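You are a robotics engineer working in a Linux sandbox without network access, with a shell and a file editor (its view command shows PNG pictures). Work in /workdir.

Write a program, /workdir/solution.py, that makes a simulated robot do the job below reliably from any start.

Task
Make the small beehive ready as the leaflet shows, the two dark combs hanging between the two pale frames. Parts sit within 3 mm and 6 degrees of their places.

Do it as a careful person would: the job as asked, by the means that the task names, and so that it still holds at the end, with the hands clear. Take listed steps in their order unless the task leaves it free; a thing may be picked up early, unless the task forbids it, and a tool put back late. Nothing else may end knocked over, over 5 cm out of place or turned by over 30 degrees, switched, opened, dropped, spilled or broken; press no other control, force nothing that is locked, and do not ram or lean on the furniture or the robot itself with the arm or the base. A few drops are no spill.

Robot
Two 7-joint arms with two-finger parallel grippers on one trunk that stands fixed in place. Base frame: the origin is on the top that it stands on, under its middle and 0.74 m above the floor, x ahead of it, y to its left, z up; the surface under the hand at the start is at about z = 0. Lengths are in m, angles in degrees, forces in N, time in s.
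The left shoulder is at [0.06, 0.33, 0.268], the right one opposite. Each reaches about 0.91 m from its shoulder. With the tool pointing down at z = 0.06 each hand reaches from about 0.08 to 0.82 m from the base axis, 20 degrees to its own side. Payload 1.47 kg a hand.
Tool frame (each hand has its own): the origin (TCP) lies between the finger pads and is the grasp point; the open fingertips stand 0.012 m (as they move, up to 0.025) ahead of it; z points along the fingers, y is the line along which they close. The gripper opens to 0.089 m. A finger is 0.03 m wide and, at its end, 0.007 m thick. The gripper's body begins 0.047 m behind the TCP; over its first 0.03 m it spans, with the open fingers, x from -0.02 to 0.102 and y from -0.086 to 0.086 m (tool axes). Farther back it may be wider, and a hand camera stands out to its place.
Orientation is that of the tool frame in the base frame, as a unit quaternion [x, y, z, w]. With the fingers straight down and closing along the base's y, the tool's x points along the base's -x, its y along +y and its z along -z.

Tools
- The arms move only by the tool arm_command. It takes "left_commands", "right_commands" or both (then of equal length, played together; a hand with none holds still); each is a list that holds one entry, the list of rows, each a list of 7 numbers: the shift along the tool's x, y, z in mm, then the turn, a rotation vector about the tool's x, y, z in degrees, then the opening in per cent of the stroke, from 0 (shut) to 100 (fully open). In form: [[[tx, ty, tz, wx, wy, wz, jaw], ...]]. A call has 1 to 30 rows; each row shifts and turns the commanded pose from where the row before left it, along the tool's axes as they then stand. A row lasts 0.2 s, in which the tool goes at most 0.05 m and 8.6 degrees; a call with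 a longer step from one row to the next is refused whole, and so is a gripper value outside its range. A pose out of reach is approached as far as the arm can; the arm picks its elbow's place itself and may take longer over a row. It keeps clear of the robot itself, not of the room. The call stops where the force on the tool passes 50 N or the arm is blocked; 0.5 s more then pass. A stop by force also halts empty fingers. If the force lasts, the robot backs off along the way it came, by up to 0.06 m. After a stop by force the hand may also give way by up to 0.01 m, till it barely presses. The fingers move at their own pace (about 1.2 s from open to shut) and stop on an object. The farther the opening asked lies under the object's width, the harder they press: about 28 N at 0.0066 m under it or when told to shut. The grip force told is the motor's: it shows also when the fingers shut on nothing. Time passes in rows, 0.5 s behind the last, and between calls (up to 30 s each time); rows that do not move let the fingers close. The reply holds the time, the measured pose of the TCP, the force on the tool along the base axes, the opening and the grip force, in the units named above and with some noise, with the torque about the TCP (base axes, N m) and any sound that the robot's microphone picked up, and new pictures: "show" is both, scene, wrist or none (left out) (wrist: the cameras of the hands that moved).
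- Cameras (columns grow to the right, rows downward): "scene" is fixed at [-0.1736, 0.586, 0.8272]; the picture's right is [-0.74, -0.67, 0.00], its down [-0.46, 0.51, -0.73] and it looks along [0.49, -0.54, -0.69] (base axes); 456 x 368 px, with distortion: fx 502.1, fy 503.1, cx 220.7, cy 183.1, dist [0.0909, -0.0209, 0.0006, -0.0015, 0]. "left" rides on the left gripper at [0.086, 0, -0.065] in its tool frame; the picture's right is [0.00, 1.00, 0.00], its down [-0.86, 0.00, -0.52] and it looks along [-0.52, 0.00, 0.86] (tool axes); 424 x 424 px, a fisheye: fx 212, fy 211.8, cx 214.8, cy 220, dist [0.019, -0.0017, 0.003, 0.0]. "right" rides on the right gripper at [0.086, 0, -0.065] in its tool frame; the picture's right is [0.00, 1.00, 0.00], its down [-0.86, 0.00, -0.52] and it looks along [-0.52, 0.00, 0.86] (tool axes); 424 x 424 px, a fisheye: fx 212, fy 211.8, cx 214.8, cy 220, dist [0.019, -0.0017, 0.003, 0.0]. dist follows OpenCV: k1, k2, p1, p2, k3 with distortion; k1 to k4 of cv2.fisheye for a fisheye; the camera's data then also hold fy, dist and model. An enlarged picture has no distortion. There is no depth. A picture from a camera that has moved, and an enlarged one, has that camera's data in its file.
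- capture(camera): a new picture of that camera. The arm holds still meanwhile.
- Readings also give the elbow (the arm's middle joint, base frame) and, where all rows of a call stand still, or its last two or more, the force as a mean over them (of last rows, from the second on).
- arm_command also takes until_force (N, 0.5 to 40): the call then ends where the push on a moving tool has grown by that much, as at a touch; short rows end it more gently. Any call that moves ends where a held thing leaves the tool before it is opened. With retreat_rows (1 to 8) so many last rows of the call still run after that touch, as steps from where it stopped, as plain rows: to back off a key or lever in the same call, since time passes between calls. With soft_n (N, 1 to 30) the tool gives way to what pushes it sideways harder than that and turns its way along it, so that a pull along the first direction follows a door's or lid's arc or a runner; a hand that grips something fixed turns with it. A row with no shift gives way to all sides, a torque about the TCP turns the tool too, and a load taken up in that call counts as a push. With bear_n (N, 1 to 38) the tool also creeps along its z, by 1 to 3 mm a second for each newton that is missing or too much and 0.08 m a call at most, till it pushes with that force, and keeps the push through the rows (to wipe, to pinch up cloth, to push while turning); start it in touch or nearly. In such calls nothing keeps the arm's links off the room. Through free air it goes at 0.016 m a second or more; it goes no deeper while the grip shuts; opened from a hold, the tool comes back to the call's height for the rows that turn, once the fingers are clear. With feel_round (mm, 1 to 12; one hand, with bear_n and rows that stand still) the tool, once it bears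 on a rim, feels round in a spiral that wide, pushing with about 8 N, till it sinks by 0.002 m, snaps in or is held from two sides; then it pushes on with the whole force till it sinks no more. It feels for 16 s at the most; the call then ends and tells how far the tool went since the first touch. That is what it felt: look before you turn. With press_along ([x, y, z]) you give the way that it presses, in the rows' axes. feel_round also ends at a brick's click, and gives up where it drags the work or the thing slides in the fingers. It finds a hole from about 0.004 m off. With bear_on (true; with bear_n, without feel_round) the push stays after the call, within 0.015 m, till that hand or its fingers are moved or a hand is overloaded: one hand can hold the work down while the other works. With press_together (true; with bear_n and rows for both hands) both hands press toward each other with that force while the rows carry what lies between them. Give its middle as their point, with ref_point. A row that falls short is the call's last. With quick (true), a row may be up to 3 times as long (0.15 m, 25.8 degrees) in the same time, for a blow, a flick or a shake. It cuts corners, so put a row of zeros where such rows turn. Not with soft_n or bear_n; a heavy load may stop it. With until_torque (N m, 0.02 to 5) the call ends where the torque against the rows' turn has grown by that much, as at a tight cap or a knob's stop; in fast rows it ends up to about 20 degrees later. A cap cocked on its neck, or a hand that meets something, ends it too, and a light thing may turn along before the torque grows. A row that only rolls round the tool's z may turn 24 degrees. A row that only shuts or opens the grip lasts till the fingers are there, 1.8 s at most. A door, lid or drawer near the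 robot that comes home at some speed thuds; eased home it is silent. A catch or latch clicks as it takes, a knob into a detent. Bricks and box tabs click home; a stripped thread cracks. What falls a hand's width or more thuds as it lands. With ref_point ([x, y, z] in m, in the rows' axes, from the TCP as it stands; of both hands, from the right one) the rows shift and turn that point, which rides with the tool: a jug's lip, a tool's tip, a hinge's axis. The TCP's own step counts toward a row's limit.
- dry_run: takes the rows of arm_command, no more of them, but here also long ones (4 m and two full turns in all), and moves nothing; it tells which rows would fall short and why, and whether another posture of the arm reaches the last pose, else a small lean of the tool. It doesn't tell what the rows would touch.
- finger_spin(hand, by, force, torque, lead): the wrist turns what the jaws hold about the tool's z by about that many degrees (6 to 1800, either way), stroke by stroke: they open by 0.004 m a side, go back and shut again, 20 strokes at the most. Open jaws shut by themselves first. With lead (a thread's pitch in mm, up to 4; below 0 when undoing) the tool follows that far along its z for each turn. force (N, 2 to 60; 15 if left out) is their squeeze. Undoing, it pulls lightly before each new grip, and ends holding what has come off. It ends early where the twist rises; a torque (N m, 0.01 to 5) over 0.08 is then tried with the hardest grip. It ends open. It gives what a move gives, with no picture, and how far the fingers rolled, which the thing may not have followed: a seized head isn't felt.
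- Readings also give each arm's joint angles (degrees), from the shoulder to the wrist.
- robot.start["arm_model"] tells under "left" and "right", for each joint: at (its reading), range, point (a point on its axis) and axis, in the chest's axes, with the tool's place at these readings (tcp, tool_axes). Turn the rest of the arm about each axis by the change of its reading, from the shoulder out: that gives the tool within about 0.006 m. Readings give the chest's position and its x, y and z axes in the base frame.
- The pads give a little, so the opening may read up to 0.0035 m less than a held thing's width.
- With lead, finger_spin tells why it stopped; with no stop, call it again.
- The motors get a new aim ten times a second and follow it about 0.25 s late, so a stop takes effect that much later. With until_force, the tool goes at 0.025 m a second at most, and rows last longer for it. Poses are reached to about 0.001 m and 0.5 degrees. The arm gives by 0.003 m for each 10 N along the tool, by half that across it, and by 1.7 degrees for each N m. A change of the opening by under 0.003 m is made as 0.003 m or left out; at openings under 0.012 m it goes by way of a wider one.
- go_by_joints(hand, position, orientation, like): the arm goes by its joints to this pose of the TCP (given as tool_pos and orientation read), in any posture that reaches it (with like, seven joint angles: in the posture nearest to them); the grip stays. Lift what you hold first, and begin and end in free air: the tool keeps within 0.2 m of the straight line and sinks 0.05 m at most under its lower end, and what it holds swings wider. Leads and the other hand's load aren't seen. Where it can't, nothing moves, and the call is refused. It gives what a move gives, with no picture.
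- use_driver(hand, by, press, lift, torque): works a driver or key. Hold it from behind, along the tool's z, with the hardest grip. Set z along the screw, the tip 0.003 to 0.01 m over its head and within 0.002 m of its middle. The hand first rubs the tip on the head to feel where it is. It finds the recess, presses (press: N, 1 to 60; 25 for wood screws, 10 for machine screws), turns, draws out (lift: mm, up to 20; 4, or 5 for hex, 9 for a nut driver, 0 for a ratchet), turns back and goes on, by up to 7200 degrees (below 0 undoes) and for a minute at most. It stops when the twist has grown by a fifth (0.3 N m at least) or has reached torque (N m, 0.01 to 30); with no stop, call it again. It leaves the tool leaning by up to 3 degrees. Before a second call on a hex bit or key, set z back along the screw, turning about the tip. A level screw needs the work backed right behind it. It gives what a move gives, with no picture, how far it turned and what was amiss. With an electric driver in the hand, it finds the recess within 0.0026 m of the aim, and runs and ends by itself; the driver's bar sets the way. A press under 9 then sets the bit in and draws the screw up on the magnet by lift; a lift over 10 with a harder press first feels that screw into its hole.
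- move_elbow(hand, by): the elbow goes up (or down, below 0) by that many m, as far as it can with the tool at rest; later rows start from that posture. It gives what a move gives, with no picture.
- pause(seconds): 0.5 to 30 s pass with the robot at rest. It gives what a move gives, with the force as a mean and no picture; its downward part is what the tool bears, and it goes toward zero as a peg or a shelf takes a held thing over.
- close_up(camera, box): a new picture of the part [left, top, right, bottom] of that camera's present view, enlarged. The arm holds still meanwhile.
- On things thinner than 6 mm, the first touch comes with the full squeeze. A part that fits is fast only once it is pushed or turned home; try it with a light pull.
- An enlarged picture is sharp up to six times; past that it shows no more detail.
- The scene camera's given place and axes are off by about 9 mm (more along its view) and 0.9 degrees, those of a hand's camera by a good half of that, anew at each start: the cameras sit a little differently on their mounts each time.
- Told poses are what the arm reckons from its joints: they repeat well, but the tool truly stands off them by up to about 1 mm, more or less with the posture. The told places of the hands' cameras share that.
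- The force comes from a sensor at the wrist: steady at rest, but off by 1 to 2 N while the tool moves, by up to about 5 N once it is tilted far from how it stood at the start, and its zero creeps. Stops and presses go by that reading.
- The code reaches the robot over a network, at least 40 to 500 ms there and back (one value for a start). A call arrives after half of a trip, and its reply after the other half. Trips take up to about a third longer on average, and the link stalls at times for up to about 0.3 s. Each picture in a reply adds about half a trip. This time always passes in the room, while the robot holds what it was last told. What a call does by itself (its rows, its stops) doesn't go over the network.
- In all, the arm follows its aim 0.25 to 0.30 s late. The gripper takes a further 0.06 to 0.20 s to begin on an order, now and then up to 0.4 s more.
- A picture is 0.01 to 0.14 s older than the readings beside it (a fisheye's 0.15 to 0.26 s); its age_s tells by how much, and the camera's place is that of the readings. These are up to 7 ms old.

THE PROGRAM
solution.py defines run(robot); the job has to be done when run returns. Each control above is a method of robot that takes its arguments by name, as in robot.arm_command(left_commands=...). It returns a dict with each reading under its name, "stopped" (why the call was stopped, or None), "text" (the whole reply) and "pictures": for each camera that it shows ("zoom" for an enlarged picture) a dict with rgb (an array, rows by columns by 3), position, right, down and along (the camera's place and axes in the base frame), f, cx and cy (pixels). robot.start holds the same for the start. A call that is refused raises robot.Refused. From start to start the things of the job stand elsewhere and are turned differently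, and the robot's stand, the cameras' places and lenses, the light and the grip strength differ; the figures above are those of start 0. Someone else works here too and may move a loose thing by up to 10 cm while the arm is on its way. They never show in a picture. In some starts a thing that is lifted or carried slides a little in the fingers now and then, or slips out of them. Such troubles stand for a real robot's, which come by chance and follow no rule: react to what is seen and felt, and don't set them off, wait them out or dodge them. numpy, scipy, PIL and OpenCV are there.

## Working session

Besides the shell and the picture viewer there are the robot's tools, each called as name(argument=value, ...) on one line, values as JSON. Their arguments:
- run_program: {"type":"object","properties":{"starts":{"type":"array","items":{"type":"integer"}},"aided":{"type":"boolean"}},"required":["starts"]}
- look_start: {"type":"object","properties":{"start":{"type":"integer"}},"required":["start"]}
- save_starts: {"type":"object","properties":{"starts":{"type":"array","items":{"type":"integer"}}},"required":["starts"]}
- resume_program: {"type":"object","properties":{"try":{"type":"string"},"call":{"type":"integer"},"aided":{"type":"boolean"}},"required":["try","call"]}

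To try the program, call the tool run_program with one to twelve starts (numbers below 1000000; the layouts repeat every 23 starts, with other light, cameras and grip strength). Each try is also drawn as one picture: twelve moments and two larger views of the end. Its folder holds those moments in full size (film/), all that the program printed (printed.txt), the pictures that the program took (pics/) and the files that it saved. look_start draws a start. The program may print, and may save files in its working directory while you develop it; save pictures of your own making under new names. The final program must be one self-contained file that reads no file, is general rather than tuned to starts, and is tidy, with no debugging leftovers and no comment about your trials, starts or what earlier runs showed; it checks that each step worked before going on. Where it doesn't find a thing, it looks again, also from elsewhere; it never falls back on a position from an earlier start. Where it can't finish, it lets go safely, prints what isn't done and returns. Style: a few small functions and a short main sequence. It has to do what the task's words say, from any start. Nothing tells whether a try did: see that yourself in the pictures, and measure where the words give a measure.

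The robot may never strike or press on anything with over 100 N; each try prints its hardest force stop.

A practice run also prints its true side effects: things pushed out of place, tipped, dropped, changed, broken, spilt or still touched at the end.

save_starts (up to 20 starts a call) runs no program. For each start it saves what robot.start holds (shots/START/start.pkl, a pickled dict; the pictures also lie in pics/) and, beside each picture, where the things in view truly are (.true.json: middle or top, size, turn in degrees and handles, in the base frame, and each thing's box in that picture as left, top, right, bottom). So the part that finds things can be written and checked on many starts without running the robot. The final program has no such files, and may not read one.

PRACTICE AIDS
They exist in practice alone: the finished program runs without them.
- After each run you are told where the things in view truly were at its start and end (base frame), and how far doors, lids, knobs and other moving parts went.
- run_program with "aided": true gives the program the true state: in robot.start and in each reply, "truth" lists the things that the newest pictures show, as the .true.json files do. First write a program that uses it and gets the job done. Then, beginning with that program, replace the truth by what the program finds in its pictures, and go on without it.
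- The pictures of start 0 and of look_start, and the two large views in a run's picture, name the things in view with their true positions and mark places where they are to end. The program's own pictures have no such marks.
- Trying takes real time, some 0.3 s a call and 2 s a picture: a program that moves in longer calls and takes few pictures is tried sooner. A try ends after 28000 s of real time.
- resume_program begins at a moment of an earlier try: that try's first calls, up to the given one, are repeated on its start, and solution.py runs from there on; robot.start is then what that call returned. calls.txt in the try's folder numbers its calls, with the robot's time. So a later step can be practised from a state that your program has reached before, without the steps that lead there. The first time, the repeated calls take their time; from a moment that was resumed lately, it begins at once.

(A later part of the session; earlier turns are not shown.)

View /workdir/pics/a.png

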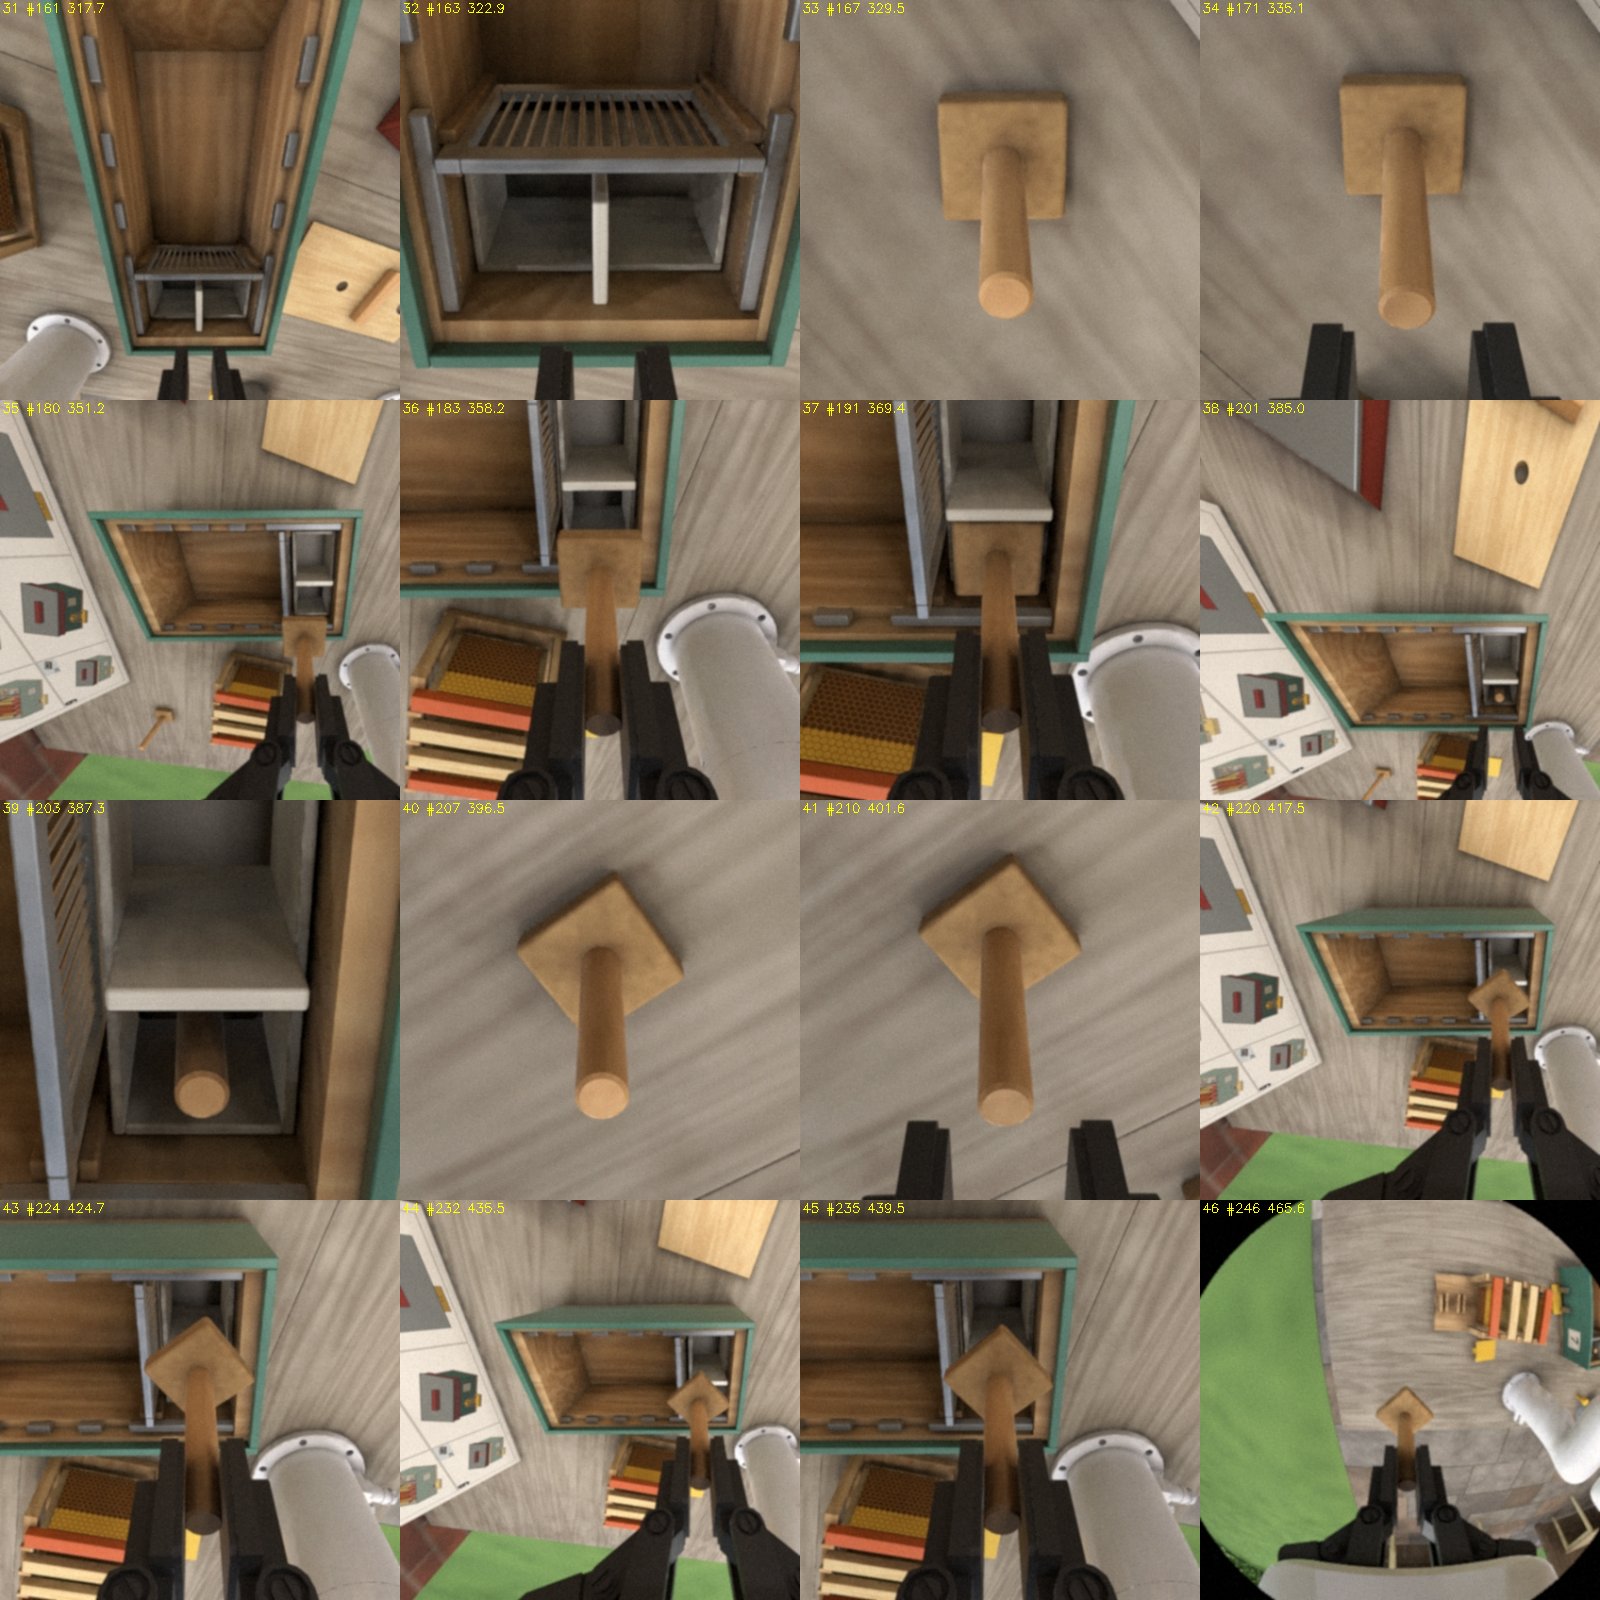

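```bash
cd /workdir; cat src/c_vision.py
```

```text
# ---------------------------------------------------------------- seeing

# Red, green and blue as multiples of the table's, and how much the tint may differ from that.
COLOURS = {
    "green": ((0.62, 0.85, 0.83), (0.45, 0.11, 0.10)),
    "yellow": ((1.37, 1.23, 0.58), (0.35, 0.12, 0.22)),
    "comb": ((1.37, 0.81, 0.62), (0.30, 0.13, 0.10)),
    "red": ((1.04, 0.51, 0.49), (0.30, 0.18, 0.10)),
    "pale": ((1.45, 1.40, 1.19), (0.17, 0.08, 0.06)),
    "cork": ((1.07, 0.93, 0.72), (0.22, 0.06, 0.07)),
    "metal": ((0.92, 0.99, 1.10), (0.30, 0.05, 0.05)),
    "shade": ((0.41, 0.42, 0.43), (0.30, 0.06, 0.07)),
    "wax": ((1.15, 1.05, 0.66), (0.25, 0.08, 0.10)),
    "brood": ((0.62, 0.42, 0.30), (0.30, 0.12, 0.12)),
    "white": ((1.45, 1.52, 1.62), (0.18, 0.04, 0.04)),
    "paper": ((1.20, 1.23, 1.30), (0.30, 0.04, 0.04)),
}
CELL = 3
GRID = np.stack(np.meshgrid(np.arange(-90, 800, CELL), np.arange(-960, 880, CELL), [0],
                            indexing="ij"), -1)[:, :, 0]


def sample(image, pixels):
    return cv2.remap(image, pixels.astype(np.float32), None, cv2.INTER_LINEAR,
                     borderMode=cv2.BORDER_REPLICATE)


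def batches(poses):
    return np.array_split(poses, 1 + len(poses) // 500)


def strength_of(slope):
    return np.clip(slope / 0.05 - 0.25, 0, 1)


def direction(across):
    """Which of eight directions is nearest to each of these."""
    return np.rint(np.arctan2(across[:, 1], across[:, 0]) * 8 / np.pi).astype(int) % 8


class Camera:
    """What is learnt of a hand camera: how it truly sits, and how it sees the table."""

    def __init__(self):
        self.mount, self.table = np.eye(4), None

    def tint(self, rgb):
        """Brightness, red over green and green over blue, as logarithms against the table."""
        logs = np.log((np.minimum(rgb, 255) / self.table + 0.1) / 1.1)
        return np.float32(logs @ [[1 / 3, 1, 0], [1 / 3, -1, 1], [1 / 3, 0, -1]])


class View:
    """One picture, with the hand as it then stood."""

    def __init__(self, picture, camera, hand):
        self.rgb, self.camera, self.hand = picture["rgb"], camera, hand
        axes = np.transpose([picture[k] for k in ("right", "down", "along")])
        self.told = pose(np.multiply(picture["position"], 1000), Rotation.from_matrix(axes).as_matrix())
        self.fisheye = picture["dist"] if picture.get("model") == "fisheye" else None
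        self.focal = np.array([picture["f"], picture.get("fy", picture["f"])])
        self.centre = np.array([picture["cx"], picture["cy"]]) - 0.5

    @property
    def T(self):
        return self.told @ self.camera.mount

    def carried(self, hand):
        """The picture as if taken where the hand is now, to measure what the hand holds."""
        self.told, self.hand = hand.T @ inv(self.hand.T) @ self.told, hand
        return self

    @cached_property
    def tint(self):
        return self.camera.tint(cv2.GaussianBlur(np.float32(self.rgb), (0, 0), 0.7))

    @cached_property
    def ridges(self):
        """The strength of the picture's edges, for each of eight directions."""
        down, right = np.gradient(self.tint * np.float32((1, 1.5, 1.5)), axis=(0, 1))
        pixels, layers = np.indices(self.rgb.shape[:2])[::-1].transpose(1, 2, 0), []
        for angle in np.arange(8) * np.pi / 8:
            way = np.float32([np.cos(angle), np.sin(angle)])
            slope, other = (norm(right * a + down * b, axis=2) for a, b in (way, way[::-1] * (-1, 1)))
            peak = (slope > sample(slope, pixels - way)) & (slope >= sample(slope, pixels + way))
            layers.append(strength_of(slope) * (peak & (other < 0.6 * slope)))
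        return np.dstack(layers)

    def nearness(self, blur):
        """How near each pixel is to an edge of each direction."""
        return np.minimum(cv2.GaussianBlur(self.ridges, (0, 0), blur) * 2.5 * blur, 1)

    def surprise(self, blur):
        """The nearness, less what is usual round there."""
        near = self.nearness(blur)
        return np.float16(near - cv2.GaussianBlur(near, (0, 0), 20) - 0.05)

    def likeness(self, colours, leeway=1):
        """How much each pixel looks like one of the colours named."""
        apart = [(self.tint - self.camera.tint(self.camera.table * ratio)) / spread / leeway
                 for ratio, spread in map(COLOURS.get, colours.split())]
        return np.float32(np.exp(-0.5 * np.square(apart).sum(-1).min(0)))

    def project(self, points):
        local = apply(inv(self.T), points)
        flat, depth = local[..., :2], local[..., 2:]
        if self.fisheye is None:
            return self.centre + self.focal * flat / np.maximum(depth, 1)
        off = norm(flat, axis=-1, keepdims=True) + 1e-9
        angle = np.arctan2(off, depth)
        bent = angle * np.polyval([*self.fisheye[::-1], 1], angle ** 2)
        return self.centre + self.focal * flat * bent / off

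    def backdrop(self, things):
        """For each pixel, which thing it should show (0 for none, 1 for the hand) and how far away."""
        size = self.rgb.shape[1::-1]
        flat = (np.dstack(np.meshgrid(*[np.arange(1.5, n, 4) for n in size])) - self.centre) / self.focal
        off = norm(flat, axis=2, keepdims=True) + 1e-9
        angle = np.arctan(off) if self.fisheye is None else off / np.polyval([*self.fisheye[::-1], 1], off ** 2)
        far = apply(self.T, 2000 * np.dstack([flat / off * np.sin(angle), np.cos(angle)]).reshape(-1, 3))
        hidden = np.array([np.zeros(len(far)), *[thing.hides(self.T[:3, 3], far) for thing in (self.hand, *things)]])
        return [cv2.resize(image.reshape(flat.shape[:2]), size, interpolation=cv2.INTER_NEAREST)
                for image in (np.uint8(hidden.argmax(0)), np.float32(2000 - 2000 * hidden.max(0)))]

    def inside(self, pixels):
        middle = (np.array(self.rgb.shape[1::-1]) - 1) / 2
        inside = (abs(pixels - middle) < middle - 3).all(-1)
        if self.fisheye is not None:
            inside &= norm(pixels - self.centre, axis=-1) < 1.09 * self.focal[0]
        return inside

    def index(self, pixels):
        """The nearest row and column."""
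        return tuple(np.rint(pixels[..., 1 - i]).astype(int).clip(0, self.rgb.shape[i] - 1) for i in (0, 1))

    def sees(self, points, depth):
        """Whether points lie in front of the backdrop, and the index of their pixels."""
        pixels = self.project(points)
        index = self.index(pixels)
        return self.inside(pixels) & (norm(points - self.T[:3, 3], axis=1) < depth[index] + 5), index

    def uncovered(self, things):
        """A mask of the pixels that show neither the hand nor one of these things,
        but for the low ones that other things may lie on or under."""
        mask = np.ones(self.rgb.shape[:2], np.float32)
        for thing in (self.hand, *things):
            for outline, heights, _, _, T in thing.shape.solids:
                if thing.shape not in (HOLDER, BUNG) or heights[1] > 25:
                    ring = np.linspace(outline, np.roll(outline, 1, 0), 4).reshape(-1, 2)
                    points = apply(thing.T @ T, [(*p, z) for p in ring for z in heights])
                    pixels = self.project(points).clip(-2000, 2000).round().astype(np.int32)
                    cv2.fillConvexPoly(mask, cv2.convexHull(pixels), 0)
        return mask


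def table_colour(views):
    """The commonest colour in the middle of the work place."""
    points = GRID[50:210:3, 200:440:3]
    pixels = np.concatenate([sample(v.rgb, at)[v.inside(at)] for v in views
                             for at in [v.project(points)]]) + 1.0
    colour = np.median(pixels, axis=0)
    for _ in range(5):
        logs = np.log(pixels / colour)
        apart = abs(logs - 0.8 * logs.mean(1, keepdims=True)).sum(1)
        colour = np.median(pixels[apart < np.median(apart)], axis=0)
    return colour


def colour_map(views, masks, colour, z):
    """How much each place at this height looks like the colour, over all views."""
    points = GRID + (0, 0, z)
    total, weights = 0, 0.1
    for view, mask in zip(views, masks):
        pixels, rays = view.project(points), view.T[:3, 3] - points
        weight = view.inside(pixels) * sample(mask, pixels) * (rays[..., 2] / norm(rays, axis=-1)) ** 6
        total = total + weight * sample(view.likeness(colour), pixels)
        weights = weights + weight
    return np.float32(total / weights)


def stencil(outlines, yaw, size):
    """A filter that answers to a colour inside the outlines and none of it just round them."""
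    image = np.zeros((2 * size + 1,) * 2, np.uint8)
    for outline in outlines:
        cells = outline @ turn("z", yaw)[:2, :2].T / CELL + size
        cv2.fillConvexPoly(image, np.int32(cells[:, ::-1] * 16), 1, shift=4)
    ring = cv2.dilate(image, np.ones((7, 7), np.uint8)) - image
    return np.float32(image / image.sum() - ring / ring.sum())


def suggest(shape, views, known, yaws):
    """The likeliest poses of a shape on the table, by its colour patches, each with its score."""
    masks = [view.uncovered(known) for view in views]
    maps = [colour_map(views, masks, *patch) for patch in shape.patches]
    size = int(shape.radius * 1.2 / CELL) + 5
    found, best = [], []
    for yaw in yaws:
        score = sum(cv2.filter2D(image, -1, stencil(outlines, yaw, size), borderType=cv2.BORDER_CONSTANT)
                    for image, outlines in zip(maps, shape.patches.values())) / len(maps)
        peaks = np.argwhere((score == cv2.dilate(score, np.ones((9, 9)))) & (score > 0.08))
        found += [(score[i, j], GRID[i, j], yaw) for i, j in peaks]
    for score, place, yaw in sorted(found, key=lambda f: -f[0]):
        if len(best) == 6 or best and score < best[0][0] / 2:
            break
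        if all(norm(place - other) > 20 or abs(wrap(yaw - turned, shape.period)) > 45 for _, other, turned in best):
            best.append((score, place, yaw))
    return [(score, shift(*place) @ turn("z", yaw) @ rest) for score, place, yaw in best for rest in shape.rests]


class Trace:
    """A thing's edge points that a view should show, and the picture's edges across them."""

    def __init__(self, thing, view, others):
        self.thing, self.view, shape = thing, view, thing.shape
        eye = view.T[:3, 3]
        seen = np.flatnonzero(shape.facing(apply(inv(thing.T), eye)))
        seen = seen[view.inside(view.project(apply(thing.T, shape.points[seen])))]
        outside = apply(thing.T, shape.points + 0.3 * (shape.left + shape.right))
        for cover in (thing, view.hand, *others):
            seen = seen[cover.hides(eye, outside[seen]) == 0]
        self.points = shape.points[seen]
        self.pixels = view.project(apply(thing.T, self.points))
        along = view.project(apply(thing.T, self.points + shape.ways[seen])) - self.pixels
        self.along = along / (norm(along, axis=1, keepdims=True) + 1e-9)
        self.across = self.along[:, ::-1] * (-1, 1)

    def offsets(self):
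        """How far across its edge each point has come since the trace was made."""
        now = self.view.project(apply(self.thing.T, self.points))
        return ((now - self.pixels) * self.across).sum(1)

    def support(self, poses, weights, blur):
        """For each pose, the weight of the points that then lie near an edge of their direction."""
        view, used = self.view, np.flatnonzero(weights)
        near, ways = view.nearness(blur), direction(self.across[used])
        return np.concatenate([near[(*view.index(view.project(apply(some, self.points[used]))), ways)] @ weights[used]
                               for some in batches(poses)])

    def edges(self, reach):
        """Strength and place of the edges along each point's normal, by half pixels."""
        steps = np.arange(-2 * reach - 2, 2 * reach + 3) / 2
        line = self.pixels[:, None] + self.across[:, None] * steps[:, None]
        tint = sum(sample(self.view.tint, line + k * self.along[:, None]) for k in (-1.5, 0, 1.5)) / 3
        slope = norm((tint[:, 2:] - tint[:, :-2]) * (1, 1.5, 1.5), axis=2)
        strength = strength_of(slope[:, 1:-1]) * (slope[:, 1:-1] >= np.maximum(slope[:, :-2], slope[:, 2:]))
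        peaks = np.log(slope + 1e-6) + 1.5 * tint[:, 1:-1, 0]     # a logarithm moves edges to their dark side
        before, here, after = peaks[:, :-2], peaks[:, 1:-1], peaks[:, 2:]
        beside = (before - after) / np.minimum(before - 2 * here + after, -1e-6) / 4
        return strength, steps[2:-2] + beside.clip(-1.5, 1.5)


def traces(thing, views, others):
    return [trace for view in views for trace in [Trace(thing, view, others)] if len(trace.points)]


def linearise(place, state, marks):
    """How the marks' offsets change with each entry of the state."""
    columns = []
    for nudge in np.eye(len(state)) * 0.01:
        place(state + nudge)
        columns.append(np.concatenate([mark.offsets() for mark in marks]) / 0.01)
    place(state)
    return np.array(columns)


def importance(slopes):
    """Weights that sum to one and favour the points which alone fix some part of the pose."""
    leverage = (slopes * np.linalg.solve(slopes @ slopes.T + 30 * np.eye(len(slopes)), slopes)).sum(0)
    return (leverage / leverage.sum() + 1 / len(leverage)) / 2


def search(marks, slopes, moves, effort):
    """The state, within about two units each way, that puts the most points on edges."""
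    random = np.random.default_rng(0)
    weights = importance(slopes)
    picks = np.bincount(np.searchsorted(np.cumsum(weights), np.arange(0.002, 1, 0.005)), minlength=len(weights))
    picks = np.split(picks, np.cumsum([len(mark.points) for mark in marks]))
    size = np.percentile(norm(slopes, axis=0), 90)
    states = np.zeros((1, 6))
    for scale, count in ((2.3, 60 * effort), (0.5, effort), (0.2, effort), (0.07, effort)):
        steps = random.uniform(-scale, scale, (count, len(states), 6))
        steps[0] = 0
        states = (states + steps).reshape(-1, 6)
        poses = moves(states)
        score = sum(mark.support(poses, pick, max(1, size * min(scale, 0.6) / 3)) for mark, pick in zip(marks, picks))
        states = states[np.argsort(0.004 * (states ** 2).sum(1) - score / 200)[:25]]
    return states[0]


def settle(marks, slopes, state, reach, firmness):
    """The step that draws the points to their nearest edges, and the share that then lies on one."""
    strength, places = (np.concatenate(a) for a in zip(*[mark.edges(reach) for mark in marks]))
    best = np.argmax(strength * np.exp(-(places / reach) ** 2), axis=1)
    strength, places = (a[np.arange(len(a)), best] for a in (strength, places))
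    step = np.zeros(len(state))
    for _ in range(6):
        weights = strength / (1 + ((step @ slopes - places) / (reach / 4)) ** 2)
        step = np.linalg.solve(slopes * weights @ slopes.T + firmness * np.eye(len(state)),
                               slopes * weights @ places - firmness * state)
    return step, strength * np.exp(-(step @ slopes - places) ** 2) @ importance(slopes)


def fit(thing, views, spread, others=(), axes=None, effort=60, camera=None):
    """Fit the thing's pose, and a camera's mount if given, to the views. The pose may be off by
    spread along and about axes (upright ones through its middle); with no effort to search, by a
    fifth of that. Gives the share of edges met, or nan if too few are in view."""
    start, axes = thing.T, shift(*thing.middle) if axes is None else axes
    mount = camera and camera.mount
    others = [other for other in others if other is not thing]

    def moves(states):
        return axes @ twist(states[..., :6] * spread) @ inv(axes) @ start

    def place(state):
        thing.T = moves(state)
        if camera:
            camera.mount = mount @ twist(state[6:] * (15, 15, 15, 2.5, 2.5, 2.5))

    state, share = np.zeros(12 if camera else 6), 0
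    for reach in [0] * (effort > 0) + [3, 2, 2]:
        marks = traces(thing, views, others)
        if sum(len(mark.points) for mark in marks) < 25:
            return np.nan
        slopes = linearise(place, state, marks)
        if reach:
            step, share = settle(marks, slopes, state, reach, 1 if effort else 25)
        else:
            step = search(marks, slopes, moves, effort)
        state = state + step
        place(state)
    return share


def nearest(views, place, count=4):
    return sorted(views, key=lambda view: norm(view.T[:2, 3] - place[:2]))[:count]


def find(thing, views, known, yaws=None):
    """Look for a thing in views from above. Gives the share of its edges met."""
    step = 5 if thing.shape.radius > 100 else 18
    best = 0, 0, None
    for score, thing.T in suggest(thing.shape, views, known, yaws or range(0, thing.shape.period, step)):
        share = fit(thing, nearest(views, thing.middle), (5, 5, 3, 0, 0, 0.6 * step), known, effort=20)
        if score * share ** 2 > best[0] and room(thing, known) > -8:
            best = score * share ** 2, share, thing.T
    _, share, thing.T = best
    return share


def calibrate(camera, hive, close, wide):
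    """Learn which way round the hive stands, and how a camera sits, so that its views of the hive agree."""
    options, corners = [], hive.shape.points[::50]
    for start in [shift(z=-hive.T[2, 3]) @ hive.T @ turn("z", yaw) for yaw in (0, 180)]:
        shares, seen = 0, []
        for view in close:
            hive.T = start
            shares += np.nan_to_num(fit(hive, [view], (7, 7, 9, 0.4, 0.4, 1), effort=300))
            seen.append(inv(view.T) @ hive.T)
        options.append((shares, start, seen))
    _, start, seen = max(options, key=lambda option: option[0])

    def misses(state):
        camera.mount, hive.T = twist(state[:6]), start @ shift(*state[6:8]) @ turn("z", state[8])
        apart = [apply(view.T @ T, corners) - apply(hive.T, corners) for view, T in zip(close, seen)]
        return np.r_[np.ravel(apart), state[:6] * (0.3, 0.3, 0.3, 4, 4, 4)]

    misses(least_squares(misses, np.zeros(9)).x)
    return fit(hive, close + wide, (10, 10, 0, 0, 0, 2.5), effort=0, camera=camera)


# ---------------------------------------------------------------- finding what has fallen

LOOKS = {COMB: "comb wax brood", FOUNDATION: "pale cork wax", EXCLUDER: "metal", TROUGH: "white paper shade",
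         FLOAT: "cork", BUNG: "cork", SLIDE: "yellow", CAGE: "yellow", CROWN: "pale cork", ROOF: "metal red"}


class Evidence:
    """What views say of a thing that may lie in any way, on anything, within reach of a centre."""

    def __init__(self, shape, views, known, centre, reach):
        self.shape, self.views, self.random, self.pitch = shape, views, np.random.default_rng(0), reach / 40
        self.low = np.maximum(centre - reach, (-np.inf, -np.inf, -2 - 1.5 * self.pitch))
        ranges = map(np.arange, self.low, np.minimum(centre + reach, (np.inf, np.inf, 220)), [self.pitch] * 3)
        grid = np.stack(np.meshgrid(*ranges, indexing="ij"), -1)
        backdrops = [view.backdrop(known) for view in views]
        self.depths, self.points, self.size = [depth for _, depth in backdrops], grid.reshape(-1, 3), grid.shape[:3]
        self.odds = np.mean([self.colour_odds(view, *backdrop) for view, backdrop in zip(views, backdrops)], axis=0)
        self.surprises = {blur: [view.surprise(blur) for view in views] for blur in (4, 1.5)}
        self.odds[self.points[:, 2] < -2] = -3
        for thing in known:
            for near in np.array_split(np.flatnonzero(thing.distance_to_box(self.points) < 0), 30):
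                self.odds[near[thing.distance(self.points[near]) < -2]] = -3
        remoteness = norm((self.points - centre)[:, :2], axis=1) / reach
        self.likely = np.maximum(self.odds + 0.1, 0.001) ** 2 / (0.1 + remoteness)
        jutting = np.min([shape.distance(shape.points + side) for side in (shape.left, shape.right)], axis=0) > 0.3
        lengths = np.cumsum(shape.shown * jutting)
        self.rim = np.searchsorted(lengths, self.random.uniform(0, lengths[-1], 250))

    def colour_odds(self, view, behind, depth):
        """How much each point's colour speaks for the thing, against what is known to lie behind it."""
        like = view.likeness(LOOKS[self.shape], (1.6, 1.3, 1.3))
        usual = ((np.bincount(behind.flat, like.flat) + 30) / (np.bincount(behind.flat) + 600)).clip(0.05, 0.55)[behind]
        odds = like * np.log(0.55 / usual) + (1 - like) * np.log(0.45 / (1 - usual))
        seen, pixels = view.sees(self.points, depth)
        return seen * odds[pixels]

    def colours(self, poses):
        cells = np.rint((apply(poses, self.shape.skin) - self.low) / self.pitch).astype(int)
        return self.odds[np.ravel_multi_index(np.moveaxis(cells, -1, 0), self.size, "clip")].mean(-1)

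    def edges(self, poses, blur):
        shape, rim, total = self.shape, self.rim, 0
        points, ahead = (apply(poses, p[rim]) for p in (shape.points, shape.points + shape.ways))
        for view, depth, surprise in zip(self.views, self.depths, self.surprises[blur]):
            used = np.nonzero(shape.facing(inv(poses)[:, :3] @ view.T[:, 3], rim))
            along = view.project(ahead[used]) - view.project(points[used])
            seen, pixels = view.sees(points[used], depth)
            met = surprise[(*pixels, direction(along[:, ::-1] * (-1, 1)))]
            total = total + np.bincount(used[0], seen * met, len(poses))
        return total / len(self.views) / shape.facing(np.array([500, 400, 600]), rim).sum()

    def ranked(self, poses, blur):
        return np.argsort(np.concatenate([-self.colours(some) - 5 * self.edges(some, blur) for some in batches(poses)]))

    def guesses(self, count=2500):
        """Poses drawn where the colours are, more than half of them lying flat on some side."""
        random, shape = self.random, self.shape
        turns = Rotation.random(count, random).as_matrix()
        hull = ConvexHull(shape.points)
        sides = hull.equations[np.argmin(turns[:, 2] @ hull.equations[:, :3].T, axis=1), :3]
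        leaning = np.cross(sides, turns[:, 2]) * (random.random((count, 1)) < 0.6)
        turns = turns @ Rotation.from_rotvec(-leaning * (1 + (leaning ** 2).sum(1, keepdims=True) / 5)).as_matrix()
        places = random.choice(self.points, count, p=self.likely / self.likely.sum())
        poses = pose(places, turns) @ pose(-random.choice(shape.skin, count))
        poses[:, 2, 3] -= np.minimum(apply(poses, shape.points[hull.vertices])[..., 2].min(1), 0)
        return poses[np.argsort(-self.colours(poses))[:count // 5]]

    def best(self):
        """The best few poses, reached from many guesses by ever smaller steps."""
        poses, shape, best = np.concatenate([self.guesses() for _ in range(40)]), self.shape, []
        poses = poses[self.ranked(poses, 4)[:600]]
        for scale in np.geomspace(12, 1.5, 14):
            steps = self.random.normal(0, scale, (16, len(poses), 6)) * np.repeat((shape.radius / 100, 1), 3)
            steps[::2, :, 2:5], steps[0] = 0, 0
            middles = pose(apply(poses, [shape.middle])[:, 0])
            tries = twist(steps.reshape(-1, 6)).reshape(16, -1, 4, 4)
            tries = (middles @ tries @ inv(middles) @ poses).reshape(-1, 4, 4)
            order = self.ranked(tries, 4 if scale > 4 else 1.5)
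            firsts = np.sort(np.unique(order % len(poses), return_index=True)[1])
            poses = tries[order[firsts[:int(0.85 * len(poses))]]]
        for T in poses:
            if len(best) < 10 and all(shape.distance(apply(inv(other) @ T, shape.points)).max() > 4 for other in best):
                best.append(T)
        return best


def footing(thing, known):
    """How far a thing's middle lies inside the points that it may rest on."""
    points = thing.points
    near = [other for other in known if other.distance_to_box(points).min() < 4]
    feet = np.concatenate([points[points[:, 2] < 4], *[a.points[b.distance(a.points) < 4]
                                                       for other in near for a, b in permutations((thing, other))]])
    return min(((feet - thing.middle) @ turn("z", yaw)[0, :3]).max(initial=-20) for yaw in range(0, 360, 20))


def overlap(*things):
    """How much of one of two things lies inside the other."""
    return max(np.mean(a.distance(apply(b.T, b.shape.skin)) < 0) for a, b in permutations(things))


def hunt(shape, views, known, centre, reach):
    """Look for a shape that may lie in any way, on anything. Gives the score and the pose of the best find."""
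    evidence, thing, middle = Evidence(shape, views, known, centre, reach), Thing("", shape), pose(shape.middle)
    best = -np.inf, pose(centre)
    for T, flip in product(evidence.best(), (np.eye(4), *[turn(axis, 180) for axis in "xyz"])):
        thing.T = T @ middle @ flip @ inv(middle)
        share = fit(thing, views, np.repeat((2, 150 / shape.radius), 3), known, effort=40)
        (colours,), (edges,) = evidence.colours(thing.T[None]), evidence.edges(thing.T[None], 1.5)
        score = (4 * min(share, 3 * edges) + colours + 2.7 * edges
                 + 0.1 * min(0, room(thing, known) + 2) + 0.06 * min(0, footing(thing, known)))
        if score > best[0] and all(overlap(thing, other) < 0.3 for other in known):
            best = score, thing.T
    return best
```

```bash
cd /workdir; cat src/a_geometry.py src/b_models.py; ls dev
```

```text
"""Assemble the small beehive in the order of its leaflet.

Every thing is a small solid model. It is found by its colours in the hand cameras' pictures
and then fitted to their edges. Lengths are in mm, angles in degrees, poses are 4 x 4 matrices.
"""
from contextlib import suppress
from functools import cached_property, lru_cache
from itertools import cycle, islice, permutations, product

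import cv2
import numpy as np
from scipy.optimize import least_squares
from scipy.spatial import ConvexHull
from scipy.spatial.transform import Rotation

inv = np.linalg.inv
norm = np.linalg.norm


# ---------------------------------------------------------------- geometry

def pose(position=(0, 0, 0), axes=np.eye(3)):
    T = np.tile(np.eye(4), (*np.shape(position)[:-1], 1, 1))
    T[..., :3, :3], T[..., :3, 3] = axes, position
    return T


def shift(x=0, y=0, z=0):
    return pose((x, y, z))


def twist(step):
    """The pose of a shift and a rotation vector."""
    return pose(step[..., :3], Rotation.from_rotvec(step[..., 3:], degrees=True).as_matrix())


def turn(axis, angle):
    return twist(angle * np.eye(6)[3 + "xyz".index(axis)])


def between(A, B):
    """The shift and the rotation vector that lead from A to B, in A's axes."""
    T = inv(A) @ B
    return np.r_[T[:3, 3], Rotation.from_matrix(T[:3, :3]).as_rotvec(degrees=True)]


def wrap(angle, period):
    return (angle + period / 2) % period - period / 2


def apply(T, points):
    """Points moved by a pose, or by each of several."""
    return np.asarray(points) @ T[..., :3, :3].swapaxes(-1, -2) + (T[:3, 3] if T.ndim == 2 else T[:, None, :3, 3])


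def box(x, y, z, colour=None, edges="tbs", T=np.eye(4)):
    """A block between limits (one number means plus and minus). Of its top, bottom and side
    edges those named show in pictures; colour is that of its top."""
    (x0, x1), (y0, y1) = (sorted(v) if np.ndim(v) else (-v, v) for v in (x, y))
    return np.array([[x0, y0], [x1, y0], [x1, y1], [x0, y1]], float), z, colour, edges, T


def disc(radius, z, colour=None, edges="tbs", x=0, y=0):
    angles = np.linspace(0, 2 * np.pi, 20, endpoint=False)
    return np.c_[np.cos(angles), np.sin(angles)] * radius + (x, y), z, colour, edges, np.eye(4)


class Shape:
    """A set of upright prisms: their planes, and points along their edges. It looks the same
    when turned by period, lies in one of the poses rests, and shows patches from above."""

    def __init__(self, *solids, density=2, period=360, rests=(np.eye(4),), patches=None):
        self.solids, self.period, self.rests, self.patches = solids, period, rests, {}
        for outline, (_, top), colour, _, _ in patches or solids:
            if colour:
                self.patches.setdefault((colour, top), []).append(outline)
        planes, samples = [], []
        up = np.array([0, 0, 1.0])
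        for outline, (z0, z1), _, edges, T in solids:
            R = T[:3, :3]
            low, high = (np.c_[outline, np.full(len(outline), z)] for z in (z0, z1))
            sides = np.roll(low, -1, 0) - low
            normals = np.cross(sides, up) / norm(sides, axis=1)[:, None]
            planes.append(np.r_[np.c_[normals, -(normals * low).sum(1)],
                                [[*up, -z1], [*-up, z0]]] @ inv(T))
            for i, normal in enumerate(normals):
                for kind, first, way, other in (("t", high[i], sides[i], up),
                                                ("b", low[i], sides[i], -up),
                                                ("s", low[i], high[i] - low[i], normals[i - 1])):
                    count = max(1, round(density * np.sqrt(norm(way))))
                    samples += [[*apply(T, first + way * (k + 0.5) / count), *R @ way / norm(way),
                                 *R @ normal, *R @ other, (kind in edges) * norm(way) / count] for k in range(count)]
        self.first = np.cumsum([0] + [len(p) for p in planes[:-1]])
        self.planes = np.concatenate(planes)
        self.points, self.ways, self.left, self.right, shown = np.hsplit(np.array(samples), [3, 6, 9, 12])
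        self.shown = shown[:, 0]    # the length of visible edge that each point stands for
        self.low, self.high = self.points.min(0), self.points.max(0)
        self.middle = (self.low + self.high) / 2
        self.radius = norm(self.high - self.middle)

    @cached_property
    def skin(self):
        """Some points just under the surface."""
        points = np.random.default_rng(0).uniform(self.low, self.high, (20000, 3))
        return points[abs(self.distance(points) + 1.5) < 1][:80]

    def heights(self, points):
        return points @ self.planes[:, :3].T + self.planes[:, 3]

    def distance(self, points):
        """About how far each point lies outside."""
        return np.maximum.reduceat(self.heights(points), self.first, axis=1).min(1)

    def hides(self, eye, points):
        """How much of the way from each point to the eye lies behind the shape's front."""
        here, there = self.heights(points) + 0.2, self.heights(eye) + 0.2
        part = here / (here - there + 1e-9)
        enter = np.maximum.reduceat(np.where(here > there, part, 0), self.first, axis=1)
        leave = np.minimum.reduceat(np.where(here <= there, part, 1), self.first, axis=1)
        return (leave * (np.maximum(enter, 0) < leave)).max(1, initial=0)

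    def facing(self, eyes, which=slice(None)):
        """Whether edge points face each eye; of round sides only the outline does."""
        left, right = (eyes @ n[which].T > (self.points * n)[which].sum(1) for n in (self.left, self.right))
        sharp = (self.left * self.right)[which].sum(1) < 0.5
        return (self.shown[which] > 0) & np.where(sharp, left | right, left != right)


class Thing:
    """A shape at a pose. It moves with its carrier, if it has one."""

    def __init__(self, name, shape, local=None, carrier=None):
        self.name, self.shape, self.local, self.carrier, self.last_seen = name, shape, local, carrier, None

    @property
    def T(self):
        return self.carrier.T @ self.local if self.carrier else self.local

    @T.setter
    def T(self, T):
        self.local = inv(self.carrier.T) @ T if self.carrier else T

    @property
    def known(self):
        return self.local is not None and getattr(self.carrier, "known", True)

    def lose(self):
        self.last_seen, self.local, self.carrier = self.middle, None, None

    def rest_on(self, carrier):
        T, self.carrier = self.T, carrier
        self.T = T

    @property
    def middle(self):
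        return apply(self.T, self.shape.middle)

    @property
    def points(self):
        return apply(self.T, self.shape.points)

    def hides(self, eye, points):
        back = inv(self.T)
        return self.shape.hides(apply(back, eye), apply(back, points))

    def distance(self, points):
        return self.shape.distance(apply(inv(self.T), points))

    def distance_to_box(self, points):
        local = apply(inv(self.T), points)
        return np.maximum(local - self.shape.high, self.shape.low - local).max(1)

# ---------------------------------------------------------------- the things

SIDES = (1, -1)
ROUND = 18      # the period of round things
FRAME_PLACES = (23, -13, -49, -85)
HOLDER_PLACES = (100, 60, 20, -20)

HIVE = Shape(
    *[solid for s in SIDES for solid in (
        box(123, (s * 62.2, s * 68), (12.5, 120), "green"),
        box((s * 117.3, s * 123), 62.2, (12.5, 120), "green"),
        box((s * 107.2, s * 117.3), 58.1, (12, 112)),
        box(117.3, (s * 58.1, s * 62.2), (12, 112)),
        box(107.2, (s * 52.2, s * 58.1), (12, 100.5)),
        *[box(x, (s * 52.3, s * 57.7), (100.5, 106.8))
          for x in ((33.3, 107), (-2.7, 12.5), (-38.7, -23.5), (-74.7, -59.5), (-107, -95.5))],
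        *[box(x, (s * 46.5, s * 52.2), (12, 99.5)) for x in ((39.9, 44.7), (51.3, 56.1))],
        box((-40 + s * 26.3, -40 + s * 32), (-76.5, -68), (11.5, 49.5)),
        box((-40 + s * 19.1, -40 + s * 26.3), (-76.5, -73.7), (11.5, 49.5)))],
    box(123, 68, (0, 12.5), edges="s"),
    box((-80, 0), (-97, -68), (0, 11.5)), density=1.5)

HOLDER = Shape(
    box(120, 63.7, (0, 12)),
    *[solid for s in SIDES for solid in (
        box((-44, 120), (s * 50.5, s * 62), (86, 96)),
        *[box((x - 5, x + 5), (s * 50.5, s * 62), (12, 86), edges="") for x in (-39, 115)],
        *[box((x - 3, x + 3), (s * 50.5, s * 63), (96, 101), edges="") for x in (-40, 0, 40, 80)],
        *[box((x + s * 3.6, x + s * 8.3), 19.7, (12, 34)) for x in (-104.8, -67.5)])], density=1.5)
COMB, FOUNDATION = (
    Shape(box(8.9, 56.6, (78.6, 88)), box(7.8, 41, (0, 7)), *[box(7.8, (s * 41, s * 48), (0, 78.6)) for s in SIDES],
          box(wax, 41, (7, 78.6)), period=180) for wax in (9.9, 1))
EXCLUDER = Shape(box(2.4, 43.3, (0, 98.3), "metal", "t"),
                 *[box(2.4, (s * 43.8, s * 51), (0, 98.3)) for s in SIDES], period=180)
TROUGH = Shape(
    *[solid for s in SIDES for solid in (
        box((s * 20.7, s * 23.4), 50, (0, 69.7)),
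        box(20.7, (s * 47.3, s * 50), (0, 69.7), edges="t"))],
    box(20.4, 2.4, (2, 96.6)), box(23.4, 50, (0, 2.3), edges="b"),
    period=180, patches=[box(19, (s * 5, s * 45), (0, 66), "shade") for s in SIDES])
FLOAT = Shape(box(18.9, 18.9, (0, 10.3), "cork"), disc(6, (10.3, 89.5)), disc(5, (89.5, 90.5), "cork", "t"),
              period=90)
ON_KNOB = shift(z=5) @ turn("x", 71) @ shift(0, 9, -30)
ON_LEDGE = shift(z=17) @ turn("x", 88) @ shift(z=-30)
SLIDE = Shape(box(24.95, (-3.45, 0), (0, 59.9)), box(6.8, (-17.7, -3.45), (38.6, 58.8)),
              *[box((x - 1.25, x + 1.25), (-3.46, -3.45), (5.2, 23.6)) for x in np.arange(-2.5, 3) * 5.65],
              rests=(ON_KNOB, ON_LEDGE), patches=[box(25, 28, (0, 13), "yellow")])
CROWN = Shape(box(116, 61, (0, 6.65), "pale"), box((9.2, 24.4), 39.6, (6.65, 22.2)),
              disc(14.3, (6.65, 6.66), edges="t", x=81.6), disc(7.9, (6.65, 6.66), edges="t", x=-31.2))
BUNG = Shape(disc(12.1, (0, 6.4)), disc(18.2, (6.4, 18.5)), disc(16.2, (18.5, 20.5), "cork", "t"),
             density=1, period=ROUND)
CAGE = Shape(disc(6.8, (0, 39.7)), disc(12.1, (39.7, 51.9)), disc(10.1, (51.9, 54), "yellow", "t"),
             density=1, period=ROUND)
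ROOF = Shape(box(134.4, 79, (35, 38.3), "metal"), box(133, 78, (0, 35)), box(58.4, 9.5, (38.3, 56.3), "red"),
             period=180)
CAGE_STAND = Shape(box(18, 52, (0, 8), "pale cork"), disc(12, (8, 50), y=-35))
LEAFLET = Shape(
    box(210, (0, 3), (0, 297), T=shift(y=-96) @ turn("x", -27)),
    box(210, (3, 40), (22, 297), edges="", T=shift(y=-96) @ turn("x", -27)),
    box(210, (0, 96), (0, 150), edges=""), density=1.5,
    patches=[box(210, (-96, -90), (0, 6), "paper"),
             *[box((s * 202, s * 210), (z / 2 - 116, z / 2 - 76), (0, z), "paper") for s in SIDES for z in (45, 120)]])
STAND = Shape(*[disc(radius, z, x=60, y=330 * s) for s in SIDES for radius, z in ((64, (0, 180)), (75, (180, 340)))],
              disc(52, (0, 70)), box((-120, 64), 34, (0, 105)), box((-80, 20), 20, (105, 350)), density=0.7)
RESTING_ARM = Shape(disc(110, (150, 640), x=24), density=0.5)     # the room that the other arm keeps from it


def stocked_holder(places, with_excluder):
    """The holder with frames at these places."""
    return Shape(*HOLDER.solids, *[box((-70, -65), 51, (12, 110))] * with_excluder,
                 *[box((x - 9.5, x + 9.5), 57, (96, 106), "comb pale") for x in places],
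                 *[box((x - 4, x + 4), 48, (18, 96), edges="") for x in places], density=1.5)


def fingertip(gap):
    """How far the fingertips stand ahead of the tool's origin."""
    return np.sqrt(55 ** 2 - (gap / 2 - 9) ** 2) - 30


@lru_cache(maxsize=None)
def fingers_shape(gap):
    tip, half = fingertip(gap), gap / 2
    return Shape(*[solid for s in SIDES for solid in (
        box(15, (s * half, s * (half + 7)), (tip - 40, tip)),
        box(8, (s * half, s * (half + 14)), (tip - 42, tip - 9)),
        box(15, (s * half, s * (half + 30)), (-47, tip - 42)),
        box(15, (s * half, s * (half + 52)), (-75, tip - 58)))], box((-20, 30), 50, (-100, -47)), density=1)


WRIST = Shape(box(37, 50, (-150, -100)), box((-56, -30), 17, (-122, -80)), disc(46, (-300, -150)),
              box((30, 115), 15, (-125, -90)), box((76, 115), 15, (-100, -62)), density=0.8)
acc.py
att.py
ba.py
bench.py
build.py
calib0.py
calib1.py
calib2.py
calib3.py
cam.py
chk.py
cmp.py
col.py
core.py
data.py
debug_tail.py
dims.py
drop2_tail.py
drop3_tail.py
drop4_tail.py
drop_tail.py
drops.py
dump.py
ed.py
end37.txt
ev.py
false.pkl
layouts.py
lg
lib0.py
lib1.py
logs.py
m_grip.py
m_hive.py
m_left.py
m_right.py
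mont.py
p1.py
py
rep.py
seq.py
sl.py
summ.py
sv.py
t1.py
t2.py
t_all.py
t_all2.py
t_all3.py
t_cal.py
t_cal2.py
t_col.py
t_crown.py
t_det.py
t_dr.py
t_f63.py
t_false.py
t_flat.py
t_fr.py
t_h2.py
t_held.py
t_hunt.py
t_ik.py
t_ik2.py
t_ik3.py
t_l20.py
t_off.py
t_pl2.py
t_pl3.py
t_plan.py
t_rel.py
t_seat.py
t_sl2.py
t_sl3.py
t_sl4.py
t_sl5.py
t_slide.py
t_slip.py
t_top.py
t_v.py
t_v2.py
tol.py
tune.py
tune2.py
two
vis.py
```

```bash
cd /workdir; cat src/d_arm.py; cat dev/build.py; cat dev/py; cat dev/ed.py
```

```text
# ---------------------------------------------------------------- moving

class Trouble(Exception):
    """A step did not work as planned."""


class Slid(Trouble):
    """The load seems to have moved in the fingers."""


class Refusal(Trouble):
    """There is no way for a move."""


class Chain:
    """An arm's joints: where they put the tool, and which angles reach a pose."""

    def __init__(self, model, chest, side):
        self.side, self.start, self.limits = side, np.radians(model["at"]), np.radians(model["range"])
        self.points = 1000 * np.add(model["point"], chest)
        self.axes = model["axis"] / norm(model["axis"], axis=1)[:, None]
        self.tool = pose(1000 * np.add(model["tcp"], chest),
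                         Rotation.from_matrix(np.transpose(model["tool_axes"])).as_matrix())
        self.shoulder = self.points[0]
        self.neighbour = Thing("other arm", RESTING_ARM, shift(*self.shoulder * (1, -1, 0)))

    def forward(self, angles):
        """The tool's pose, and a point on each joint's axis with its direction."""
        turns = Rotation.from_rotvec(self.axes * (angles - self.start)[:, None]).as_matrix()
        R, origin, points, axes = np.eye(3), np.zeros(3), [], []
        for part, point, axis in zip(turns, self.points, self.axes):
            points.append(R @ point + origin)
            axes.append(R @ axis)
            R = R @ part
            origin = points[-1] - R @ point
        return pose(origin, R) @ self.tool, np.array(points), np.array(axes)

    def straight(self, start, end):
        """Whether the tool goes nearly straight between these angles."""
        path = np.array([self.forward(angles)[0][:3, 3] for angles in np.linspace(start, end, 7)])
        return (norm(path - np.linspace(path[0], path[-1], 7), axis=1).max() < 120
                and path[:, 2].min() > path[[0, -1], 2].min() - 30)

    def camera_gap(self, angles):
        """How far the hand's camera is from the middle of the upper arm."""
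        T, points, _ = self.forward(angles)
        return norm(np.linspace(*points[1:3], 15) - apply(T, (100, 0, -90)), axis=1).min()

    def seeds(self, goal):
        """Rough postures for a pose: elbow up, and near the shoulder also with the wrist turned over."""
        wrist = apply(goal, (0, 0, -250)) - self.shoulder
        bearing, yaw = np.arctan2(wrist[1], wrist[0]), np.arctan2(-goal[0, 1], goal[1, 1])
        turned = self.side * np.array([bearing, 0, 0, 0, 0, 0, bearing - yaw + np.pi])
        over = [(s, -0.3, -s, 2.8, 2.5 * s, -0.5, -2.5 * s) for s in SIDES if norm(wrist[:2]) < 230]
        return wrap(turned + [(0, 0, 0, 2.1, 0, 1, 0), *over], 2 * np.pi)

    def solve(self, goal, angles):
        """Angles near these that reach the pose, well within the joints' ranges; else None."""
        weights = np.array([1, 1, 1, 1, 0.2, 1, 1] if abs(angles[4]) > 1.6 else [1, 1, 0.2, 1, 1, 1, 1])
        for _ in range(25):
            T, points, axes = self.forward(angles)
            miss = np.r_[(goal - T)[:3, 3] / 300,
                         Rotation.from_matrix(goal[:3, :3] @ T[:3, :3].T).as_rotvec()]
            if abs(miss).max() < 0.002:
                spare = np.minimum(angles - self.limits[:, 0], self.limits[:, 1] - angles)
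                return angles if spare.min() > 0.08 else None
            slopes = np.r_[np.cross(axes, T[:3, 3] - points).T / 300, axes.T] * weights
            step = weights * (slopes.T @ np.linalg.solve(slopes @ slopes.T + 1e-3 * np.eye(6), miss))
            angles = angles + step * min(1, 0.5 / abs(step).max())
        return None


class Arm:
    """One arm with its camera. Its pose is that of its tool."""

    def __init__(self, robot, name, side):
        self.robot, self.name, self.side = robot, name, side
        self.chain = Chain(robot.start["arm_model"][name], robot.start["chest position"], -side)
        self.camera, self.opening, self.load, self.grasp = Camera(), 89, None, None
        self.note(robot.start)
        self.first = View(robot.start["pictures"][name], self.camera, self.hand[0])

    def note(self, reply):
        position, orientation, gap, angles = (reply[f"{self.name}_{reading}"] for reading in (
            "tool_pos", "orientation", "finger_gap", "joint angles"))
        self.T = pose(np.multiply(position, 1000), Rotation.from_quat(orientation).as_matrix())
        self.gap, self.angles = 1000 * gap, np.radians(angles)
        self.hand = hand_at(self.T, self.gap)

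    def movers(self, T):
        """The fingers, the wrist and the load, with the tool at T."""
        return [*hand_at(T, self.gap), *([Thing("load", self.load.shape, T @ self.load.local)] if self.load else [])]

    def call(self, control, **arguments):
        try:
            reply = getattr(self.robot, control)(**arguments)
        except self.robot.Refused as refusal:
            raise Refusal(f"the {self.name} arm refused to move: {refusal}") from refusal
        self.note(reply)
        if self.load and self.gap < self.grasp.width / 2:
            raise Trouble("it slipped out of the fingers")
        return reply

    def play(self, rows, **options):
        """Play rows of shifts and turns. Tells whether nothing stopped them."""
        rows = [[*map(float, row), min(100, self.opening / 0.889)] for row in rows]
        return not any(self.call("arm_command", **{self.name + "_commands": [rows[i:i + 30]]}, **options)["stopped"]
                       for i in range(0, len(rows), 30))

    def move(self, goal, step=20, **options):
        """Go straight to a pose, so many mm a row. Tells whether nothing stopped the arm."""
        way = between(self.T, goal)
        count = 1 + int(max(norm(way[:3]) / step, norm(way[3:]) / 5))
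        way /= count
        return self.play([[*way[:3] @ twist(way * i)[:3, :3], *way[3:]] for i in range(count)], **options)

    def slide(self, way, step=20, **options):
        return self.move(shift(*way) @ self.T, step, **options)

    def align(self, goal, point=(0, 0, 20)):
        """Come to a pose in free air, and bring this point of the tool to its place exactly.
        The motors take whole millimetres and half degrees."""
        free = self.move(goal, until_force=5)
        for _ in range(3):
            miss = between(self.T, goal)
            if free and abs(miss[3:]).max() > 0.35:
                free = self.move(self.T @ twist(miss * (0, 0, 0, 0.6, 0.6, 0.6)))
        for _ in range(2):
            miss = apply(goal, point) - apply(self.T, point)
            if free and abs(miss[:2]).max() > 0.6:
                free = self.slide(miss.round())
        if not free:
            raise Trouble(f"the {self.name} arm met something")
        if norm(between(self.T, goal)) > 4:
            raise Refusal(f"the {self.name} arm did not reach its place")

    def swing(self, angles):
        T = self.chain.forward(angles)[0]
        if self.call("go_by_joints", hand=self.name, position=(T[:3, 3] / 1000).tolist(),
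                     orientation=Rotation.from_matrix(T[:3, :3]).as_quat().tolist(),
                     like=np.degrees(angles).tolist())["stopped"]:
            raise Trouble(f"the {self.name} arm met something")

    def jump(self, angles, splits=4):
        """Go to these joint angles; by halves where the way is bent or refused, at last by rows."""
        if not splits or self.chain.straight(self.angles, angles):
            with suppress(Refusal):
                return self.swing(angles)
        if splits:
            self.jump((self.angles + angles) / 2, splits - 1)
            self.jump(angles, splits - 1)
        elif not self.move(self.chain.forward(angles)[0]):
            raise Trouble(f"the {self.name} arm met something")

    def feel(self):
        """Press down lightly and feel round for a hole."""
        self.play(np.zeros((2, 6)), bear_n=6, feel_round=3, press_along=(-self.T[2, :3]).tolist())

    def grip(self, opening):
        self.opening = opening
        self.play([np.zeros(6)])

    def look(self, points=None):
        """A picture taken at rest; enlarged round the points, if they fill only a part of it."""
        self.call("pause", seconds=0.5)
        half = np.inf
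        if points is not None:
            pixels = self.first.project(apply(self.first.hand.T @ inv(self.T), points))
            low, high = pixels.min(0).clip(50, 374), pixels.max(0).clip(50, 374)
            half = max(35, (high - low).max() / 2 + 20)
        if half > 170:
            picture = self.robot.capture(camera=self.name)["pictures"][self.name]
        else:
            corners = np.r_[(low + high) / 2 - half, (low + high) / 2 + half].clip(0, 424)
            picture = self.robot.close_up(camera=self.name, box=corners.astype(int).tolist())["pictures"]["zoom"]
        return View(picture, self.camera, self.hand[0])
import glob,sys
s=''.join(open(f).read()+('\n' if i<9 else '') for i,f in enumerate(sorted(glob.glob('/workdir/src/[a-y]_*.py')))).rstrip('\n')+'\n'
if 'final' not in sys.argv:
    s+=open('/workdir/dev/debug_tail.py').read()+'ONLY = %r\nSKIP = %r\n'%([a for a in sys.argv[1:] if a!='skip'],'skip' in sys.argv)
open('/workdir/solution.py','w').write(s); compile(s,'solution.py','exec'); print(len(s.split('\n')),'lines')
#!/bin/bash
cd /workdir/dev; OMP_NUM_THREADS=1 PYTHONPATH=.:$PYTHONPATH python3 "$@"
def sub(f,a,b,n=1):
    f='/workdir/src/'+{'a':'a_geometry','b':'b_models','c':'c_vision','d':'d_arm','e':'e_plan','f':'f_job'}[f]+'.py'
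    s=open(f).read(); assert s.count(a)==n,(f,a,s.count(a)); open(f,'w').write(s.replace(a,b))
```

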